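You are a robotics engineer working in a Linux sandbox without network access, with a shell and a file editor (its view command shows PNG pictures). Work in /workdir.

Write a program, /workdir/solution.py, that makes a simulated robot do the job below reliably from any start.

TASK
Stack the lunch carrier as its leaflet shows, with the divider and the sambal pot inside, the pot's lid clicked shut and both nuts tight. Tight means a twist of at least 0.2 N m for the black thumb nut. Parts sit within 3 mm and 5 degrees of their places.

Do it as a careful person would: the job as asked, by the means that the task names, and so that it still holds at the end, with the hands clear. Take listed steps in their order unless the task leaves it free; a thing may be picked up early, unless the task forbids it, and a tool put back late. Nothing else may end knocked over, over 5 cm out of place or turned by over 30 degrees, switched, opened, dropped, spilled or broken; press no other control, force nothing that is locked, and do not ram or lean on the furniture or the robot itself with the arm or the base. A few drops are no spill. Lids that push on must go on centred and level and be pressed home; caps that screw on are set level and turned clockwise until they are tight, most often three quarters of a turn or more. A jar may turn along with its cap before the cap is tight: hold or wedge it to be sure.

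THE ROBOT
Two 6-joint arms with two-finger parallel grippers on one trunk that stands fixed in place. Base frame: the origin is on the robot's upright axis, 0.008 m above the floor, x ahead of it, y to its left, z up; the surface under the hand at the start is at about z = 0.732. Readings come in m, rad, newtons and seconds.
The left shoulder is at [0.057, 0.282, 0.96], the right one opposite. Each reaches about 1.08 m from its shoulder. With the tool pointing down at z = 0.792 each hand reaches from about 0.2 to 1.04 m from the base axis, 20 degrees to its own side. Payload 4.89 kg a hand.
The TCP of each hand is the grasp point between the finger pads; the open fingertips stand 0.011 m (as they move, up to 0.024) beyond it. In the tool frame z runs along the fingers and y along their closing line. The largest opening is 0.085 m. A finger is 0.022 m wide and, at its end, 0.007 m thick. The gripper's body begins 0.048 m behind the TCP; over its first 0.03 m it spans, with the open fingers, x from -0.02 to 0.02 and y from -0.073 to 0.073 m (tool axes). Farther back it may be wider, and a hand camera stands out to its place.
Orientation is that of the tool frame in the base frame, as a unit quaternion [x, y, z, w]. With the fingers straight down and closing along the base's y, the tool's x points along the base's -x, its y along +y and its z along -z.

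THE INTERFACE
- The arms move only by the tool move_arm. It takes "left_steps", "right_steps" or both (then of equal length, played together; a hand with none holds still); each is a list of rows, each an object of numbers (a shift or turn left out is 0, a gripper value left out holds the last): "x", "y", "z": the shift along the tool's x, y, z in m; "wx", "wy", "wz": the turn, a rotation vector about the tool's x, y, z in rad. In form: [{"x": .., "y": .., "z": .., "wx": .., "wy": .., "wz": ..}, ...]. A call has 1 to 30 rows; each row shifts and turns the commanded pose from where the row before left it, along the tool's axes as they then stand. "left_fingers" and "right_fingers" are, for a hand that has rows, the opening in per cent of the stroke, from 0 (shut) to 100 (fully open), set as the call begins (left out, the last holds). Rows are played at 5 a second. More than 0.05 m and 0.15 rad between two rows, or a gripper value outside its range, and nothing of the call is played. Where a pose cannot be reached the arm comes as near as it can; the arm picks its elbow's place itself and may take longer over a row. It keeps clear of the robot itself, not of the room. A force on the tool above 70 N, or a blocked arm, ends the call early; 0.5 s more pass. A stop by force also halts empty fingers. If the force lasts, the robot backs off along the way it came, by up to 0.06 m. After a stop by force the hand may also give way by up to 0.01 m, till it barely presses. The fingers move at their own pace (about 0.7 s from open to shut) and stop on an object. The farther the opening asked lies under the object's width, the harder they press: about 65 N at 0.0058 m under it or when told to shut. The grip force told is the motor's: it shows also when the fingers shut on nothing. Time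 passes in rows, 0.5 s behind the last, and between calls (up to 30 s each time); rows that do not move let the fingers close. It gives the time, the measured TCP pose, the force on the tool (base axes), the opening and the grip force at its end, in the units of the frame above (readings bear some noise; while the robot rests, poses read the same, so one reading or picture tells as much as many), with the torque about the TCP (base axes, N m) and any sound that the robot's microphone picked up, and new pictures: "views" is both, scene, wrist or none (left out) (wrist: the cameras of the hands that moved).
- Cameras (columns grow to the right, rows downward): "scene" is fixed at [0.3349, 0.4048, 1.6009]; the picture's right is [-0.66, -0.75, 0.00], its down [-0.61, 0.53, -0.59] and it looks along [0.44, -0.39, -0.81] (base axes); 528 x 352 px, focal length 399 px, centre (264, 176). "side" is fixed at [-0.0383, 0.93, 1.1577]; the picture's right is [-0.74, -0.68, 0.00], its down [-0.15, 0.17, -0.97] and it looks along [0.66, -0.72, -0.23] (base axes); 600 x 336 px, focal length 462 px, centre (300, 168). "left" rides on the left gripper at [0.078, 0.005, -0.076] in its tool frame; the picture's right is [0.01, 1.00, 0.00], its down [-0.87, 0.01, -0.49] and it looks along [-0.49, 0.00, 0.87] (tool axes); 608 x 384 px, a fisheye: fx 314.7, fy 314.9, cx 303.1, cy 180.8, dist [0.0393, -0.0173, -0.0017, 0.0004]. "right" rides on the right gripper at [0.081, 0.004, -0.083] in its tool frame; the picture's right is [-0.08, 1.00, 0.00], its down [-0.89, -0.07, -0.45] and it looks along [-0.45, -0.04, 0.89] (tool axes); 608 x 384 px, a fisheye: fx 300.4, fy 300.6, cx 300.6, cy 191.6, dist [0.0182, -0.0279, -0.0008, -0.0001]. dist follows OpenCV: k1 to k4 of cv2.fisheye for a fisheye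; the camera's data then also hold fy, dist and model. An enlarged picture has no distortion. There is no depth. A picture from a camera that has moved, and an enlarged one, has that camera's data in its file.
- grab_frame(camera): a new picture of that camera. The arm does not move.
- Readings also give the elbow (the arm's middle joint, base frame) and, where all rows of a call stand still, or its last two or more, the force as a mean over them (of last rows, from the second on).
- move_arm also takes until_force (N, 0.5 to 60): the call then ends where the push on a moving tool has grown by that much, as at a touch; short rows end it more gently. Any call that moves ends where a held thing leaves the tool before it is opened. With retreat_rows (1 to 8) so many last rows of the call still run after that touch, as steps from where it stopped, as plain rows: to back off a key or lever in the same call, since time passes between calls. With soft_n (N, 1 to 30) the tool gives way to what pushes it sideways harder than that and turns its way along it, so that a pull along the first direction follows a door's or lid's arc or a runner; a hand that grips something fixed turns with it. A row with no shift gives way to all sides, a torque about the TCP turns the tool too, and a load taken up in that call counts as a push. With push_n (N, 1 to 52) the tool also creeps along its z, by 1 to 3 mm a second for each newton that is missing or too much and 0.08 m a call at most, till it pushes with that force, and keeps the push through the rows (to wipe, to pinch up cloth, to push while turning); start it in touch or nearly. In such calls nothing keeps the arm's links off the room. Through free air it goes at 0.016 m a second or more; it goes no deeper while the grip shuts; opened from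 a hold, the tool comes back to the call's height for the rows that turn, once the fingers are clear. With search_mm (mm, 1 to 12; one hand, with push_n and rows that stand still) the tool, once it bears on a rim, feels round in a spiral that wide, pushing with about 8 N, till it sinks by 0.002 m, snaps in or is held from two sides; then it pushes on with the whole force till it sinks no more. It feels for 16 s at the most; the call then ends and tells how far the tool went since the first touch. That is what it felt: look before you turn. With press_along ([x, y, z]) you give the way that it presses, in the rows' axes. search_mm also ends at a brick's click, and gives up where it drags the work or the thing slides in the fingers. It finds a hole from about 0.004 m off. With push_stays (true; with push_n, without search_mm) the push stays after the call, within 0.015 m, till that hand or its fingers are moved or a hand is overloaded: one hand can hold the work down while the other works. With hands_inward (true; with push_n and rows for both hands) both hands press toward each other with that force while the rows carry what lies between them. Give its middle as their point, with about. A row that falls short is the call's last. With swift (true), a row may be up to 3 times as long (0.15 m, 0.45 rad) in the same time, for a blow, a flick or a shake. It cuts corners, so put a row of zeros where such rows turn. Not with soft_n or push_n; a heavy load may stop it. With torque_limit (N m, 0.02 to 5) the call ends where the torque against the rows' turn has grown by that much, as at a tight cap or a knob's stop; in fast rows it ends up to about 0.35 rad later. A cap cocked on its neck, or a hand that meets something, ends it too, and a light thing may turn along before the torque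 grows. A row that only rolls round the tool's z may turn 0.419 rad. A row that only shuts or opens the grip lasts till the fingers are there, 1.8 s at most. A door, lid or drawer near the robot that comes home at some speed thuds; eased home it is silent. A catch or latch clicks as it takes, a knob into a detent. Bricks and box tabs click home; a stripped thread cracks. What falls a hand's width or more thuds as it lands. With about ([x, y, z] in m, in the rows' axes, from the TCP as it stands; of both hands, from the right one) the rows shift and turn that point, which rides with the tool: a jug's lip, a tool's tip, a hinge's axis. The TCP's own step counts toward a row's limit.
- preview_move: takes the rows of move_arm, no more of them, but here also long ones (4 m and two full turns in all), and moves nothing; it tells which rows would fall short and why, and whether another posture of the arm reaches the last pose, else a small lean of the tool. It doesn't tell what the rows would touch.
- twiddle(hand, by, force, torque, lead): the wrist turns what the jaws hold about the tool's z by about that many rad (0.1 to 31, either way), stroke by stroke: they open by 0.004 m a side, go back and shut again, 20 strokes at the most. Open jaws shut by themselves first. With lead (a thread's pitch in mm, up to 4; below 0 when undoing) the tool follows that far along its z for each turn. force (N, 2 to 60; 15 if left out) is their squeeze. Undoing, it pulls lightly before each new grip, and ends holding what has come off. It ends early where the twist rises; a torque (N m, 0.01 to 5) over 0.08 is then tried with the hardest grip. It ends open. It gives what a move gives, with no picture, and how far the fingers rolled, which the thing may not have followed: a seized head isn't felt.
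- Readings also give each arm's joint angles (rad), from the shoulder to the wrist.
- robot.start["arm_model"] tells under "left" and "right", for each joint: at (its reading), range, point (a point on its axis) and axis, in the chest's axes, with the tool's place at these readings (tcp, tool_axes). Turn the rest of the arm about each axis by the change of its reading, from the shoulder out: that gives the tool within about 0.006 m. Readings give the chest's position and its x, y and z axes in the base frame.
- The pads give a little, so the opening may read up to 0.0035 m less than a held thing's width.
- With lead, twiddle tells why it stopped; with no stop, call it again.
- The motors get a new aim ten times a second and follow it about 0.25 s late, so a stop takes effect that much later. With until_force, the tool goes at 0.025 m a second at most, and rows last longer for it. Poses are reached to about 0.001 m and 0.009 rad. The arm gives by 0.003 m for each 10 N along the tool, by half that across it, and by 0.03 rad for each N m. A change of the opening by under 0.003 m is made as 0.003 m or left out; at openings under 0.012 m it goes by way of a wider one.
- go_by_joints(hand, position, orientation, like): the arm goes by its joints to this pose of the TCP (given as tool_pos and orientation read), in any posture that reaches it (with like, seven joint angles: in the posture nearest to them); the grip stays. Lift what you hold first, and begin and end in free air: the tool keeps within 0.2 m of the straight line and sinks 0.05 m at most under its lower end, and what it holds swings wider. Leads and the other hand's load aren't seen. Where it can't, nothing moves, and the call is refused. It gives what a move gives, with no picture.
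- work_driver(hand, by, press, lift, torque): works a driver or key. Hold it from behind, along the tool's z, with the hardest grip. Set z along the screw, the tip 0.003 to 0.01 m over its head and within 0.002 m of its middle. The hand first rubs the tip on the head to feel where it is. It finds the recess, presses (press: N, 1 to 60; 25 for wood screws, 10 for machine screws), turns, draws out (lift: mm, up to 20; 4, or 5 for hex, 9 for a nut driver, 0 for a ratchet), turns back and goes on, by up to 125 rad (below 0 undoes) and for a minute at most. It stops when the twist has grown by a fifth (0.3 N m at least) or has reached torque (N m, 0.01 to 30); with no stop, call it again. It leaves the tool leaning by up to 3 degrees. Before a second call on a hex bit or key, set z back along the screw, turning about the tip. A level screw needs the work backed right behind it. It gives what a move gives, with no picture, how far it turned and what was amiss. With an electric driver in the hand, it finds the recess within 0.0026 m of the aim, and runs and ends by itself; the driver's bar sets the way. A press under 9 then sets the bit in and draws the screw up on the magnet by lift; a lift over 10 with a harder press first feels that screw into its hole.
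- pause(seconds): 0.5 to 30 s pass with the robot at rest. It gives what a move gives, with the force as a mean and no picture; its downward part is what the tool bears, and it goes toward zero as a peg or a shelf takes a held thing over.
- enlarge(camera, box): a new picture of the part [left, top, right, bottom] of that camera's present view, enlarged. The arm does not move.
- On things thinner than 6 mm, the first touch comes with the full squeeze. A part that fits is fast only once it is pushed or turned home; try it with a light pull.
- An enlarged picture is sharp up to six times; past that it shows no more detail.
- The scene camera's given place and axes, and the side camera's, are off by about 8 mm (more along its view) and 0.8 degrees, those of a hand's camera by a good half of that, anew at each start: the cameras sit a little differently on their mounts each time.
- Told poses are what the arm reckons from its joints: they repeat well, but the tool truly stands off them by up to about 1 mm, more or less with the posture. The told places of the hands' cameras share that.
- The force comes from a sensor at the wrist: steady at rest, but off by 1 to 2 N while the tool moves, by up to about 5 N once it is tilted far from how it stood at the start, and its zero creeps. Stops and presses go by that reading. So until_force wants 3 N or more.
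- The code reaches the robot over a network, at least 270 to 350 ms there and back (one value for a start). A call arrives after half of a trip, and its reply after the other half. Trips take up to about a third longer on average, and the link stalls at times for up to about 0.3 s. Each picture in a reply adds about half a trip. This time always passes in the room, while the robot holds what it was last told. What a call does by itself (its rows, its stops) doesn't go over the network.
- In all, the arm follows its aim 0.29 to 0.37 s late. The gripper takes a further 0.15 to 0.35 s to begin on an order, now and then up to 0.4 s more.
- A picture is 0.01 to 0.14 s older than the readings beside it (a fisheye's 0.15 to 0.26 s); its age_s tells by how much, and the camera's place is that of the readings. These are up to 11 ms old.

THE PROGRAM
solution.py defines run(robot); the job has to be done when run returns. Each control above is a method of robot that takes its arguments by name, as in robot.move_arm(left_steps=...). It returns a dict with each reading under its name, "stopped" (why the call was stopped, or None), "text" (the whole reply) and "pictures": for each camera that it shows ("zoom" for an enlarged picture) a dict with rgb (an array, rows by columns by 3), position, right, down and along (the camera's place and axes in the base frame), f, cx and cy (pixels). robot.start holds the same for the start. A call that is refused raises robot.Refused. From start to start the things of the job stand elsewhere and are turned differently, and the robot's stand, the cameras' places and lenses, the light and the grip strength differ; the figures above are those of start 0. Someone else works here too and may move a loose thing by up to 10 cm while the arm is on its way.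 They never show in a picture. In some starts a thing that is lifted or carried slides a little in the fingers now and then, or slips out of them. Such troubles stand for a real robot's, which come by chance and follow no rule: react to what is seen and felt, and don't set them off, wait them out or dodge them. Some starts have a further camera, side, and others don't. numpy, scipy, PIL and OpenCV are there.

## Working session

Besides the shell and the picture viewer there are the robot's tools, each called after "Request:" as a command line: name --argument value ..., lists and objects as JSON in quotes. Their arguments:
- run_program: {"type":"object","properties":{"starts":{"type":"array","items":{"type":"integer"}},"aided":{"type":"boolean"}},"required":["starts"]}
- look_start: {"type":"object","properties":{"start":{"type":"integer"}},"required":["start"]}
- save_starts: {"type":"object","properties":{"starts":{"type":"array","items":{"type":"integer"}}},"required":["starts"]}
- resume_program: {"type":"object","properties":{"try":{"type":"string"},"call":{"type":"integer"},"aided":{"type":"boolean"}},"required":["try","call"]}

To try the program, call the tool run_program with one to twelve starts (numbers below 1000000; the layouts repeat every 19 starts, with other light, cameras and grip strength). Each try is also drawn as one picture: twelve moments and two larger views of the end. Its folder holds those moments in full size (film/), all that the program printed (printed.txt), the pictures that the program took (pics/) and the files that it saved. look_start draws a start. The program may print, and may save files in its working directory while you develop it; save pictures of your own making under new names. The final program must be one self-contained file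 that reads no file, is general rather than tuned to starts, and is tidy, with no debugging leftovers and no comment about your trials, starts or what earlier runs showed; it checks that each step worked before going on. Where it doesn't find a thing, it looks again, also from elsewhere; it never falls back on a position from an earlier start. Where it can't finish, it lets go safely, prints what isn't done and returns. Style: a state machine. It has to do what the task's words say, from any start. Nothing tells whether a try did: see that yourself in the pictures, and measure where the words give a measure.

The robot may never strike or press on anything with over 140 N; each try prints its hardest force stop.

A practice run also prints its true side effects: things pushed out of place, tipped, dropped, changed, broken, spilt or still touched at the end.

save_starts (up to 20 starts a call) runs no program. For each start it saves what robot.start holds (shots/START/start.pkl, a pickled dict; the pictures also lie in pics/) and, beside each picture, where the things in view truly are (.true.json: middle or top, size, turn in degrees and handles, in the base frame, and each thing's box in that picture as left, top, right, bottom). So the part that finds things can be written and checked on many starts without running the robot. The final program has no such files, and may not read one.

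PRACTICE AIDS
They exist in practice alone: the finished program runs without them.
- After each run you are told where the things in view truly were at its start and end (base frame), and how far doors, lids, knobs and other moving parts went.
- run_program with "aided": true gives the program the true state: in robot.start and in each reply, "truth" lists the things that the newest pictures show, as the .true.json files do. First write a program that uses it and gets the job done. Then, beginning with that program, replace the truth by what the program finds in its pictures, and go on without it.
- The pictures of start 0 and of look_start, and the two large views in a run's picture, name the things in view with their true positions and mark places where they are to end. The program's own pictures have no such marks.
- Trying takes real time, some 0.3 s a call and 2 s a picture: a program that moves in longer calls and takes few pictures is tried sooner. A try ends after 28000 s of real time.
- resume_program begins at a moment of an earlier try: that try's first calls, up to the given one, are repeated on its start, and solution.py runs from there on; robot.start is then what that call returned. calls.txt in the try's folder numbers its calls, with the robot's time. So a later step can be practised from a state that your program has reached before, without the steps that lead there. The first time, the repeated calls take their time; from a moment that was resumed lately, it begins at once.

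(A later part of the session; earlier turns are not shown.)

```bash
cd /workdir && wc -l src/*.py dev/*.py
```

```text
   184 src/10_geom.py
   254 src/20_solids.py
    46 src/22_hand_shape.py
    88 src/25_calib.py
   157 src/30_parts.py
   105 src/35_find.py
   125 src/40_hand.py
    99 src/45_plan.py
    57 src/48_scene.py
   350 src/50_job.py
    50 dev/base0.py
    12 dev/build.py
   228 dev/collect.py
     8 dev/ed.py
    37 dev/hand0.py
    70 dev/harness.py
    15 dev/learn.py
    57 dev/lib.py
    14 dev/mont.py
     7 dev/runs.py
    48 dev/shapes_p.py
    15 dev/show.py
    16 dev/t_loc.py
    16 dev/t_loc2.py
     8 dev/t_loc3.py
    12 dev/t_plan.py
    17 dev/t_spot.py
     4 dev/truth0.py
  2099 total
```

```bash
cd /workdir && cat src/50_job.py
```

```text
# ---------------------------------------------------------------- the job

TABLE_HEIGHTS = (0.73, 0.745)
SCALES = (0.93, 0.97, 1.01, 1.05)
STATIONS = [(0.5, 0.36), (0.76, 0.32), (0.5, 0.06), (0.68, 0.04)]
FOUND = 0.55    # the share of its edges that a thing has to show


class State(Enum):
    CALIBRATE = auto()
    FIND_CARRIER = auto()
    SEARCH = auto()
    FIND_PART = auto()
    PICK = auto()
    INSPECT = auto()
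    CARRY = auto()
    ALIGN = auto()
    INSERT = auto()
    RELEASE = auto()
    PRESS = auto()
    SCREW = auto()
    CHECK = auto()
    FINISH = auto()
    GIVE_UP = auto()
    END = auto()


def widened(points, by):
    middle = points.mean(axis=0)
    return points + by * unit(points - middle)


class Job:
    """Each state is the method of the same name; it returns the next state or raises a Setback."""

    def __init__(self, robot):
        self.robot = robot
        self.hands = {name: Hand(robot, name) for name in ("left", "right")}
        self.scene = Scene()
        self.setbacks = Counter()
        self.sweeps = {}
        self.target = None
        self.carrier_views = []
        self.seat = None

    @property
    def step(self):
        return self.scene.to_do[0]

    @property
    def hand(self):
        return self.hands[self.step.hand]

    def other(self, hand):
        return self.hands["left" if hand.name == "right" else "right"]

    def size(self, millimetres):
        return millimetres * MM * self.scene.carrier.scale

    def run(self, state=State.CALIBRATE):
        while state is not State.END:
            enter(self, state)  #DEV
            try:
                state = getattr(self, state.name.lower())()
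            except Setback as setback:
                state = self.recover(state, setback)

    def recover(self, state, setback):
        print(f"{state.name.lower()}: {setback}")
        log("SETBACK", setback)  #DEV
        self.setbacks[len(self.scene.done)] += 1
        if state is State.GIVE_UP:
            return State.END
        if self.setbacks[len(self.scene.done)] > 3:
            return State.GIVE_UP
        return setback.state or state

    # ---- moves and looks that several states use

    def travel(self, hand, goal, **options):
        hand.move(*route(hand, goal, self.scene.cloud()), **options)

    def park(self, hand):
        home = hand_pose((0.46, 0.46 * hand.side, 1.05))
        if gap(hand.pose, home)[0] > 0.02:
            self.travel(hand, home, rest=0)

    def make_room(self, hand):
        self.park(self.other(hand))

    def sweep(self, hand):
        """Pictures of this hand's side of the table; after each setback they are taken from other places."""
        self.make_room(hand)
        change = 0.07 * np.sin(2.2 * self.setbacks.total())
        views = []
        for x, y in STATIONS:
            station = hand_pose((x - abs(change) / 2, (y + change) * hand.side, 1.045), 6 * change)
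            self.travel(hand, hand.drawn_in(station))
            views.append(hand.look())
        return views

    def two_views(self, hand, marks, facing=hand_pose((0, 0, 0))):
        views = []
        for pose in viewpoints(hand, marks, facing, self.scene.cloud(), 0.22):
            self.travel(hand, pose)
            views += screened([hand.zoom(widened(marks, 6 * MM))], [hand.held] if hand.load else [])
        return views

    def measure_carrier(self, hand, facing):
        scene = self.scene
        self.carrier_views = views = self.two_views(hand, scene.stack_marks(), facing)
        stack = fit(scene.stack(), views, leeway(4, 1.5, 0, 0.04), 5 * MM)
        stack = polish(stack, views, leeway(2, 1, 0, 0.02))
        note("stack", stack, views)  #DEV
        if stack.match < 0.45:
            raise Setback("the carrier isn't where it was", State.FIND_CARRIER)
        scene.carrier = scene.carrier.at(stack.pose)

    def measure_load(self, views):
        """Finds how the part lies in the fingers; tells how far that is from how it was thought to lie."""
        hand, before = self.hand, self.hand.held
        if self.step.part is DIVIDER:
            held = fit(before, views, np.array([MM, 3 * MM, 0, 0, 0.01, 0.01, 0]))
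        else:
            pads = frame((fingertip(hand.opening) - self.size(self.step.part.depth)) * Z)
            slides = [frame(by * MM * Z) for by in (0, 5, 10)] + [turn(by * Y) for by in (-0.24, -0.12, 0.12, 0.24)]
            held = best_of(fit(before.at(hand.pose @ pads @ slide @ inverse(pads) @ hand.load.pose), views,
                               leeway(3, 3, 0.06, 0.04)) for slide in slides)
            held = polish(held, views, leeway(1.5, 1.5, 0.03, 0.02))
        note("load", held, views, twist_of=inverse(hand.pose) @ held.pose @ inverse(hand.load.pose))  #DEV
        if held.match < FOUND:
            raise Setback(f"the {self.step.part.name} isn't in the fingers", State.GIVE_UP)
        hand.load = held.at(inverse(hand.pose) @ held.pose)
        return np.linalg.norm(held.corners() - before.corners(), axis=1).max()

    def over_seat(self, height):
        """The tool's pose that holds the part so many millimetres over its seat."""
        return shifted(self.seat, self.size(height) * Z) @ inverse(self.hand.load.pose)

    def choose_seat(self):
        scene, step = self.scene, self.step
        cost, yaw = best_seat(self.hand, step, scene.carrier, self.hand.load.pose, scene.stack().cloud())
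        log("seat", cost, yaw)  #DEV
        self.seat = upright(scene.carrier.point(step.seat), yaw_of(scene.carrier.pose) + yaw)

    # ---- states

    def calibrate(self):
        for hand in self.hands.values():
            if hand.name in self.sweeps:
                continue
            sweep, views, station = self.sweep(hand), [], at_height(hand.pose, 1.01)[:3, 3]
            pads, tool = View(hand.enlarged(apply(hand.pose, [(0, -0.058, -0.01), (0, 0.058, -0.01)]))), hand.pose
            for yaw in (-0.55, -1.6, 1.6, 0.55):
                hand.move(hand_pose(station, yaw))
                views.append(hand.zoom(apply(hand.pose, circle_of((-0.06, 0, 0.25), 0.17))))
            mount = calibrate(views + sweep, Level(station - 0.3, station + 0.3, 0.75, 0.7 * MM), pads, tool)
            if mount is None:
                raise Setback(f"the {hand.name} camera's place couldn't be measured")
            hand.mount, self.sweeps[hand.name] = mount, sweep
            for view in sweep:
                view.pose = view.told @ mount
        return State.FIND_CARRIER

    def find_carrier(self):
        scene, hand, first = self.scene, self.hand, self.scene.carrier is None
        top, base = scene.top_storey()
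        whole = Part("carrier", GREEN_TIN.core + [solid.moved(step.seat) for step in scene.done if step.part.ears
                                                  for solid in step.part.core], top.cues, RODS)
        views = sum(self.sweeps.values(), []) if first and not self.setbacks else self.sweep(hand)
        tables, scales = (TABLE_HEIGHTS, SCALES) if first else ([scene.table], [scene.carrier.scale])
        lift = base * MM * np.mean(scales)
        last = scene.carrier
        for guess in spot(top, views, (0.45, -0.25), (0.98, 0.28), np.add(tables, lift), scales, 4):
            if top is GREEN_TIN and not has_colour(top, guess, views):
                continue
            scene.carrier = Body(GREEN_TIN.solids, shifted(guess.pose, -lift * Z), guess.scale)
            marks = scene.carrier.point(np.vstack([circle_of(z * Z, 80) for z in (BASE_HEIGHT, ROD_TOP)]))
            close = []
            for aside in (-0.05, 0.05):
                hand.move(hand.drawn_in(hand_pose(scene.carrier.position + (-0.03, aside, 0.25 if first else 0.3))))
                close += screened([hand.zoom(marks)], [hand.held] if hand.load else [])
            body = locate(whole, scene.carrier, close, 0.03 if first else 0.0)
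            note("carrier", body, close)  #DEV
            if body.match > FOUND and tilt_of(body.pose) < 0.03:
                scene.carrier = Body(GREEN_TIN.solids, body.pose, body.scale)
                break
        else:
            scene.carrier = last
            raise Setback("the carrier wasn't found")
        if first:
            for name, sweep in self.sweeps.items():
                scene.take_stock(self.hands[name], sweep)
        return State.CARRY if hand.load else State.FIND_PART

    def search(self):
        self.scene.take_stock(self.hand, self.sweep(self.hand))
        return State.FIND_PART

    def find_part(self):
        hand, part = self.hand, self.step.part
        self.make_room(hand)
        hand.set_fingers(self.size(part.width) + GAPE * MM)
        guesses = self.scene.guesses[part]
        for guess in [guess for guess in guesses if guess.match > 0.8 * guesses[0].match]:
            views = self.two_views(hand, widened(guess.corners(), 8 * MM + (0.02 if part.ears else 0)))
            body = locate(part, guess, views)
            note("part", body, views, likeness=likeness(part, body, views))  #DEV
            if body.match > FOUND and likeness(part, body, views) > part.faintest:
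                guesses[0] = self.target = body
                return State.PICK
            guesses.pop(0)
        raise Setback(f"the {part.name} isn't where it was seen", State.SEARCH)

    def pick(self):
        hand, part, body = self.hand, self.step.part, self.target
        cost, grip = best_grip(hand, self.step, body, self.scene.carrier, self.scene.cloud(but=body))
        if grip is None:
            raise Setback(f"there is no room to take the {part.name}", State.SEARCH)
        self.travel(hand, grip @ frame(-APPROACH * Z))
        view = hand.zoom(widened(body.corners(), 8 * MM))
        near = fit(body, [view], leeway(2, 0.3, 0, 0.02), 2.5 * MM)
        note("near", near, [view], cost=cost, moved=(near.position - body.position) / MM)  #DEV
        if near.match < FOUND or gap(near.pose, body.pose)[0] > 3 * MM:
            raise Setback(f"the {part.name} has been moved", State.SEARCH)
        before = hand.pose
        if hand.feel((near.pose @ inverse(body.pose) @ grip, 5 * MM)):
            hand.move(before)
            raise Setback(f"the fingers met something on the way to the {part.name}", State.SEARCH)
        hand.set_fingers(max(self.size(part.width) - part.squeeze * MM, 0))
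        hand.load = near.at(inverse(hand.pose) @ near.pose)
        self.scene.guesses[part].pop(0)
        hand.move(shifted(hand.pose, APPROACH * Z), stride=0.01)
        self.measure_load([hand.zoom(widened(hand.held.corners(), 8 * MM))])
        return State.INSPECT

    def inspect(self):
        """The divider is edge-on to the camera of the hand that holds it, so the other hand looks at its face."""
        if self.step.part is not DIVIDER:
            return State.CARRY
        hand, other = self.hand, self.other(self.hand)
        self.travel(hand, hand_pose((0.56, 0.08 * hand.side, 1.04)), rest=0)
        marks = widened(hand.held.corners(), 15 * MM)
        facing = hand_pose((0, 0, 0), hand.side * np.pi / 2, 0.7)
        sight = other.bracket[:3, 3] + 0.3 * unit([-0.35, 0, 1])
        other.move(shifted(facing, marks.mean(axis=0) - apply(facing, sight)))
        hand.read(other.reply)
        views = screened([other.zoom(marks)], [Body(hand_blocks(hand.opening), hand.pose)])
        self.park(other)
        starts = [hand.pose @ frame(by * MM * Z) @ turn(angle * Y) @ hand.load.pose
                  for by in (0, 8) for angle in np.linspace(-0.4, 0.4, 9)]
        held = best_of(fit(hand.held.at(start), views, np.array([0, 5 * MM, 5 * MM, 0.08, 0, 0, 0]), 6 * MM)
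                       for start in starts)
        note("inspect", held, views, twist_of=inverse(hand.held.pose) @ held.pose)  #DEV
        hand.load = held.at(inverse(hand.pose) @ held.pose)
        self.measure_load([hand.zoom(widened(hand.held.corners(), 8 * MM))])
        return State.CARRY

    def carry(self):
        self.choose_seat()
        self.measure_carrier(self.hand, self.over_seat(0))
        self.choose_seat()
        return State.ALIGN

    def align(self):
        hand, step, scene = self.hand, self.step, self.scene
        self.measure_load([hand.zoom(widened(hand.held.corners(), 8 * MM))])
        self.travel(hand, hand.drawn_in(self.over_seat(ROD_TOP + 16 - step.seat[2])), rest=0)
        hand.move(self.over_seat(step.entry + 12), stride=0.015)
        views = [hand.zoom(widened(np.vstack([hand.held.corners(), hand.held.corners() - 0.025 * Z]), 6 * MM))]
        if self.measure_load(views) > 3 * MM:
            raise Setback(f"the {step.part.name} has slid in the fingers")
        others = [scene.on_carrier([solid for solid in scene.stack().solids if solid not in step.host])]
        views = screened(screened(views, [hand.held]) + self.carrier_views, others)
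        host = polish(scene.on_carrier(step.host), views, leeway(1.5, 1, 0, 0.01))
        note("host", host, views, moved=(host.position - scene.carrier.position) / MM)  #DEV
        one = fit(host, views[:1], leeway(1.5, 0, 0, 0.003), 1.5 * MM)  #DEV
        note("host1", one, views[:1], moved=(one.position - host.position) / MM)  #DEV
        if host.match < 0.45:
            raise Setback("the carrier isn't where it was", State.CARRY)
        yaw = yaw_of(hand.held.pose)
        if not step.part.is_round:
            yaw += wrap(yaw_of(host.pose) - yaw, np.pi)
        self.seat = upright(host.point(step.seat), yaw)
        return State.INSERT

    def insert(self):
        hand, step = self.hand, self.step
        hand.move(self.over_seat(step.entry + 9), self.over_seat(step.entry + 5))
        log("before insert", six(inverse(shifted(self.seat, self.size(step.entry + 5) * Z)) @ hand.held.pose))  #DEV
        legs = [(step.entry - 6, 2 * MM), (6, 5 * MM)] if step.entry > 20 else []
        touched = hand.feel(*[(self.over_seat(height), stride) for height, stride in legs + [(-6, 2 * MM)]])
        height = (hand.held.position[2] - self.seat[2, 3]) / self.size(1)
        log("inserted", touched, height)  #DEV
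        note("seated", hand.held, [hand.zoom(widened(hand.held.corners(), 20 * MM))])  #DEV
        if height > step.proud + 2.5:
            hand.move(self.over_seat(max(height, step.entry) + 12), stride=5 * MM)
            raise Setback(f"the {step.part.name} was stopped {height:.0f} mm over its seat", State.INSPECT)
        return State.RELEASE

    def release(self):
        hand, part = self.hand, self.step.part
        hand.set_fingers(max(self.size(part.width) + 7 * MM, 14 * MM))
        hand.load = None
        hand.move(hand.pose @ frame(-self.size(2 * part.depth + 8) * Z), stride=8 * MM, rest=0)
        return {ORANGE_LID: State.PRESS, NUT: State.SCREW}.get(part, State.CHECK)

    def press(self):
        hand = self.hand
        hand.set_fingers(0)
        top = hand_pose(self.seat[:3, 3] + (self.size(CAP_HEIGHT) + fingertip(0)) * Z, hand_yaw(hand.pose))
        hand.move(shifted(top, 0.012 * Z))
        hand.feel((shifted(top, -4 * MM * Z), 2 * MM))
        log("press touch", (hand.pose[2, 3] - top[2, 3]) / MM)  #DEV
        hand.play([{}] * 12, push_n=52)
        log("pressed", (hand.pose[2, 3] - top[2, 3]) / MM)  #DEV
        hand.move(shifted(top, 0.012 * Z), stride=5 * MM)
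        hand.feel((shifted(top, -6 * MM * Z), 2 * MM))
        log("press touch", (hand.pose[2, 3] - top[2, 3]) / MM)  #DEV
        hand.move(shifted(top, 0.02 * Z), stride=5 * MM)
        return State.CHECK

    def screw(self):
        return State.END

    def check(self):
        hand, step, scene = self.hand, self.step, self.scene
        below = scene.stack()
        scene.done.append(scene.to_do.pop(0))
        self.measure_carrier(hand, hand_pose((0, 0, 0), hand_yaw(hand.pose)))
        views = screened(self.carrier_views, [below.at(scene.carrier.pose)])
        seat = Body(step.part.solids, upright(scene.carrier.point(step.seat), yaw_of(self.seat)), scene.carrier.scale)
        body = polish(fit(seat, views, leeway(3, 3, 0.05, 0.05)), views, leeway(2, 2, 0.03, 0.02))
        note("check", body, views, twist_of=inverse(seat.pose) @ body.pose)  #DEV
        return State.FIND_PART if scene.to_do else State.FINISH

    def finish(self):
        for hand in self.hands.values():
            self.park(hand)
        return State.END

    def give_up(self):
        print("not done:", ", ".join(step.part.name for step in self.scene.to_do))
        return State.END


def run(robot):
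    Job(robot).run()
```

```bash
cd /workdir && cat src/40_hand.py src/45_plan.py src/48_scene.py
```

```text
# ---------------------------------------------------------------- an arm with its gripper and camera

class Setback(Exception):
    """Something didn't go as planned; `state` is where the job takes it up again."""

    def __init__(self, reason, state=None):
        super().__init__(reason)
        self.state = state


class Hand:
    def __init__(self, robot, name):
        self.robot, self.name = robot, name
        self.side = 1 if name == "left" else -1
        self.read(robot.start)
        self.lens = robot.start["pictures"][name]
        self.bracket = inverse(self.pose) @ View(self.lens).told
        self.shoulder = np.add(robot.start["chest position"], robot.start["arm_model"][name]["point"][0])
        self.mount = np.eye(4)
        self.load = None    # what it holds, as a body in the tool's axes

    def read(self, reply):
        def reading(key):
            return reply[f"{self.name}_{key}"]

        self.reply = reply
        self.pose = frame(reading("tool_pos"), Rotation.from_quat(reading("orientation")).as_matrix())
        self.opening = max(reading("opening"), 0.0)
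        self.force, self.torque = np.array(reading("force")), np.array(reading("wrist_torque"))

    @property
    def held(self):
        return self.load.at(self.pose @ self.load.pose)

    def blocks(self):
        """Boxes round the hand and its load."""
        if self.load is None:
            return hand_blocks(self.opening)
        corners = self.load.corners() / MM
        return hand_blocks(self.opening) + [Block(corners.min(axis=0), corners.max(axis=0), lines=[])]

    def field(self):
        """The corners of the rectangle in which this hand looks for things."""
        near, far = sorted((0.64 * self.side, -0.28 * self.side))
        return np.array([0.34, near]), np.array([1.12, far])

    def reaches(self, pose):
        """Whether the upper arm and the forearm span the way to this pose, with the wrist's roll in its range."""
        wrist = pose[:3, 3] - 0.242 * pose[:3, 2] - self.shoulder
        bearing = np.arctan2(wrist[1], wrist[0]) + self.side * np.arcsin(min(0.135 / np.hypot(*wrist[:2]), 1))
        across = np.array([-np.sin(bearing), np.cos(bearing), 0])
        span = wrist - 0.1 * unit(np.cross(pose[:3, 2], across))
        return np.linalg.norm(span - across * (span @ across)) < 0.8 and abs(hand_yaw(pose)) < 2.3

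    def drawn_in(self, pose):
        """The pose, moved toward the shoulder as far as is needed to reach it."""
        inward = 5 * MM * unit((self.shoulder - pose[:3, 3]) * [1, 1, 0])
        for _ in range(80):
            if self.reaches(pose):
                break
            pose = shifted(pose, inward)
        return pose

    def play(self, rows, width=None, **options):
        """Plays rows of move_arm; tells why they were cut short, if they were."""
        if width is not None:
            options[f"{self.name}_fingers"] = float(np.clip(100 * width / 0.085, 0, 100))
        for first in range(0, len(rows), 30):
            self.read(self.robot.move_arm(**{f"{self.name}_steps": rows[first:first + 30]}, **options))
            if self.reply["stopped"]:
                break
        return self.reply["stopped"]

    def rows(self, legs):
        """The rows that lead through the legs, each a goal and the longest stride toward it."""
        rows, start = [], self.pose
        for goal, stride in legs:
            poses = between(start, goal, stride)
            for a, b in zip(poses, poses[1:]):
                step = inverse(a) @ b
                rows.append(dict(zip(("x", "y", "z", "wx", "wy", "wz"), np.r_[step[:3, 3], rotvec_of(step)].tolist())))
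            start = goal
        return rows

    def move(self, *goals, stride=None, width=None, rest=2):
        """Goes through free air; the rows of rest at the end let the arm settle."""
        stride = stride or (0.048 if self.load is None else 0.032)
        stopped = self.play(self.rows([(goal, stride) for goal in goals]) + [{}] * rest, width)
        if stopped:
            raise Setback(f"the {self.name} arm was {stopped}")

    def feel(self, *legs, force=4.0):
        """Goes slowly until the tool meets something; tells whether it did."""
        return bool(self.play(self.rows(legs), until_force=force))

    def set_fingers(self, width):
        self.play([{}], width)

    def view_from(self, pose, picture=None):
        """The camera's view with the tool at this pose; without a picture, only to tell what it would show."""
        view = View(picture or self.lens, self.mount)
        if picture is None:
            view.pose = pose @ self.bracket @ self.mount
        hide_gripper(view, pose, self.opening)
        view.record = (self.name, pose, self.opening)  #DEV
        return view

    def look(self):
        view = self.view_from(self.pose, self.robot.grab_frame(camera=self.name)["pictures"][self.name])
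        if self.load is not None:
            view.hide(self.held.corners())
        return view

    def enlarged(self, points):
        """An enlarged picture of as many of these points as the camera sees."""
        view = self.view_from(self.pose)
        pixels = view.project(points)
        low = np.clip(pixels.min(axis=0), 0, view.size - 60)
        high = np.clip(pixels.max(axis=0), low + 60, view.size)
        return self.robot.enlarge(camera=self.name, box=[int(edge) for edge in (*low, *high)])["pictures"]["zoom"]

    def zoom(self, points):
        return self.view_from(self.pose, self.enlarged(points))


# ---------------------------------------------------------------- planning ways, views and grips

GAPE = 15.0         # mm by which the fingers open wider than what they are to take
APPROACH = 0.045    # the straight last part of the way to a grip


def clearance(blocks, poses, cloud):
    """The least distance (mm, 20 at most) between a cloud of points and the hand's boxes at any of these poses."""
    lows, highs = np.array([block.low for block in blocks]), np.array([block.high for block in blocks])
    least = 20.0
    for pose in poses:
        local = apply(inverse(pose), cloud) / MM
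        local = local[np.all((local > lows.min(axis=0) - least) & (local < highs.max(axis=0) + least), axis=1), None]
        outside = np.maximum(np.maximum(lows - local, local - highs), 0)
        least = np.sqrt(np.sum(outside ** 2, axis=2).min(initial=least ** 2))
    return least


def route(hand, goal, cloud):
    """Waypoints to a goal: straight where that is free, else up, across and down."""
    def above(pose, z):
        heights = [height for height in (pose[2, 3] + 0.06, z) if pose[2, 3] < height <= z]
        return [pose] + [hand.drawn_in(at_height(pose, height)) for height in heights]

    blocks = hand.blocks()
    for z in np.arange(min(hand.pose[2, 3], goal[2, 3], 1.1), 1.12, 0.012):
        up, down = above(hand.pose, z), above(goal, z)
        if clearance(blocks, between(up[-1], down[-1], 0.015), cloud) > 13:
            break
    corners = [side[-1:] * (len(side) > 1) for side in (up, down)]
    return up[1:] + corners[0] + corners[1] + down[::-1]


def viewpoints(hand, marks, facing, cloud, distance):
    """Two poses, turned like `facing` and well apart, from which the camera sees most of the marks."""
    middle, blocks, options = marks.mean(axis=0), hand.blocks(), []
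    for ahead in (0.35, 0.2, 0.5, 0.05, 0.65):
        for aside in (-0.28, 0.28, 0, -0.52, 0.52, -0.72, 0.72):
            sight = hand.bracket[:3, 3] + distance * unit([-np.tan(ahead), np.tan(aside), 1])
            pose = hand.drawn_in(shifted(facing, middle - apply(facing, sight)))
            while clearance(blocks, between(pose, shifted(pose, 0.1 * Z), 0.03), cloud) < 18:
                pose = hand.drawn_in(shifted(pose, 0.01 * Z))
            view = hand.view_from(pose)
            seen = view.shows(view.project(marks), 12)
            if hand.load is not None:
                seen &= ~hand.load.at(pose @ hand.load.pose).covers(marks, view.eye)
            worth = seen.mean() - 0.1 * abs(ahead - 0.35) - 0.3 * max(abs(aside) - 0.28, 0)
            options.append((worth - 0.5 * np.linalg.norm(view.eye - middle), unit(view.eye - middle), pose))
    pair = max(((a, b) for a in options for b in options),
               key=lambda pair: pair[0][0] + pair[1][0] + 1.5 * min(np.linalg.norm(pair[0][1] - pair[1][1]), 0.45))
    return sorted((option[2] for option in pair), key=lambda pose: gap(pose, hand.pose)[0])


def crowding(room):
    """The cost of working with so many millimetres of room."""
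    return np.inf if room < 1 else (max(10 - room, 0) / 6) ** 2


def best_seat(hand, step, carrier, in_hand, cloud):
    """The cost and the yaw of the handiest way to set down a part that lies in the hand like this."""
    blocks = hand_blocks((step.part.width * carrier.scale + 7) * MM)
    best = np.inf, 0.0
    for yaw in np.radians(np.arange(0, 360, 10 if step.part.is_round else 180)):
        tool = upright(carrier.point(step.seat), yaw_of(carrier.pose) + yaw) @ inverse(in_hand)
        over = shifted(tool, (ROD_TOP + 10 - step.seat[2]) * MM * carrier.scale * Z)
        cost = 0.06 * hand_yaw(tool) ** 2 + (0 if hand.reaches(over) else 1 + 50 * gap(over, hand.drawn_in(over))[0])
        if cost < best[0] and hand.reaches(tool):
            best = min(best, (cost + crowding(clearance(blocks, between(tool, over, 0.02), cloud)), yaw))
    return best


def grips(part, body):
    """The ways to take a part: a cost, the tool's pose, and a label shared by those that set it down alike."""
    beyond = fingertip(part.width * MM * body.scale)
    for index, (middle, yaw, cost) in enumerate(part.holds):
        for lean in (0, 0.15, 0.3, 0.45, 0.6, -0.3):
            depth = (part.depth * body.scale - 9 * abs(np.sin(lean))) / np.cos(lean) * MM
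            tool = body.pose @ hand_pose(np.multiply(middle, MM * body.scale), yaw, lean) @ frame((depth - beyond) * Z)
            yield cost + 0.8 * abs(lean) + 0.06 * hand_yaw(tool) ** 2, tool, (0 if part.is_round else index, lean)


def best_grip(hand, step, body, carrier, cloud):
    """The cost and the tool's pose of the grip that leaves most room, both here and on the carrier."""
    blocks = hand_blocks((step.part.width * body.scale + GAPE) * MM)
    best, seat_costs = (np.inf, None), {}
    for cost, tool, label in sorted(grips(step.part, body), key=lambda grip: grip[0]):
        before = tool @ frame(-APPROACH * Z)
        if cost >= best[0] or not all(hand.reaches(pose) for pose in (tool, before, shifted(tool, APPROACH * Z))):
            continue
        if label not in seat_costs:
            seat_costs[label] = best_seat(hand, step, carrier, inverse(tool) @ body.pose, cloud)[0]
        cost += seat_costs[label]
        if cost < best[0]:
            cost += crowding(clearance(blocks, between(tool, before, 0.02), cloud))
        if cost < best[0]:
            best = cost, tool
    return best


# ---------------------------------------------------------------- what is known of the table

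class Scene:
    """The carrier with what is stacked on it, and the likeliest places of the parts that are still loose."""

    def __init__(self):
        self.carrier = None
        self.done, self.to_do = [], leaflet()
        self.guesses = {}

    @property
    def table(self):
        return self.carrier.position[2]

    def on_carrier(self, solids):
        return Body(solids, self.carrier.pose, self.carrier.scale)

    def stacked_solids(self):
        return [solid for step in self.done for solid in step.solids]

    def stack(self):
        return self.on_carrier(GREEN_TIN.solids + self.stacked_solids())

    def top_storey(self):
        """The topmost tin or lid, and the height (mm) from which its cues count."""
        storeys = [(step.part, step.seat[2]) for step in self.done if step.part.ears]
        return storeys[-1] if storeys else (GREEN_TIN, BASE_HEIGHT - TIN_HEIGHT)

    def stack_marks(self):
        """Points that a view of the carrier should take in."""
        part, base = self.top_storey()
        tips = [circle_of((side * ROD_X, 0, ROD_TOP), 9, 6) for side in (-1, 1)]
        return self.carrier.point(np.vstack(tips + [circle_of((base + part.height) * Z, 72)]))

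    def loose(self):
        wanted = Counter(step.part for step in self.to_do)
        return [body for part, bodies in self.guesses.items() for body in bodies[:wanted[part]]]

    def cloud(self, but=None):
        """Points on everything that the hands have to keep clear of."""
        bodies = [] if self.carrier is None else [self.stack()] + self.loose()
        return np.vstack([np.zeros((0, 3))] + [body.cloud() for body in bodies if body is not but])

    def take_stock(self, hand, views):
        """Notes where the views show this hand's parts; large parts go first, since they hide look-alikes."""
        parts = {step.part for step in self.to_do if step.hand == hand.name}
        self.guesses.update({part: [] for part in parts})
        for part in sorted(parts, key=LARGE_FIRST.index):
            others = np.vstack([body.cloud()[:, :2] for body in [self.carrier] + self.loose()])
            found = spot(part, views, *hand.field(), [self.table, self.table + 0.01], [self.carrier.scale], 6)
            found = [body for body in found if body.match > part.faintest and has_colour(part, body, views)]
            for body in found:
                body.match -= 0.3 * (np.linalg.norm(others - body.position[:2], axis=1).min() < 10 * MM)
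            self.guesses[part] = sorted(found, key=lambda body: -body.match)
            log("stock", part.name, [(b.position.round(3).tolist(), round(float(b.match), 2)) for b in self.guesses[part]])  #DEV
```

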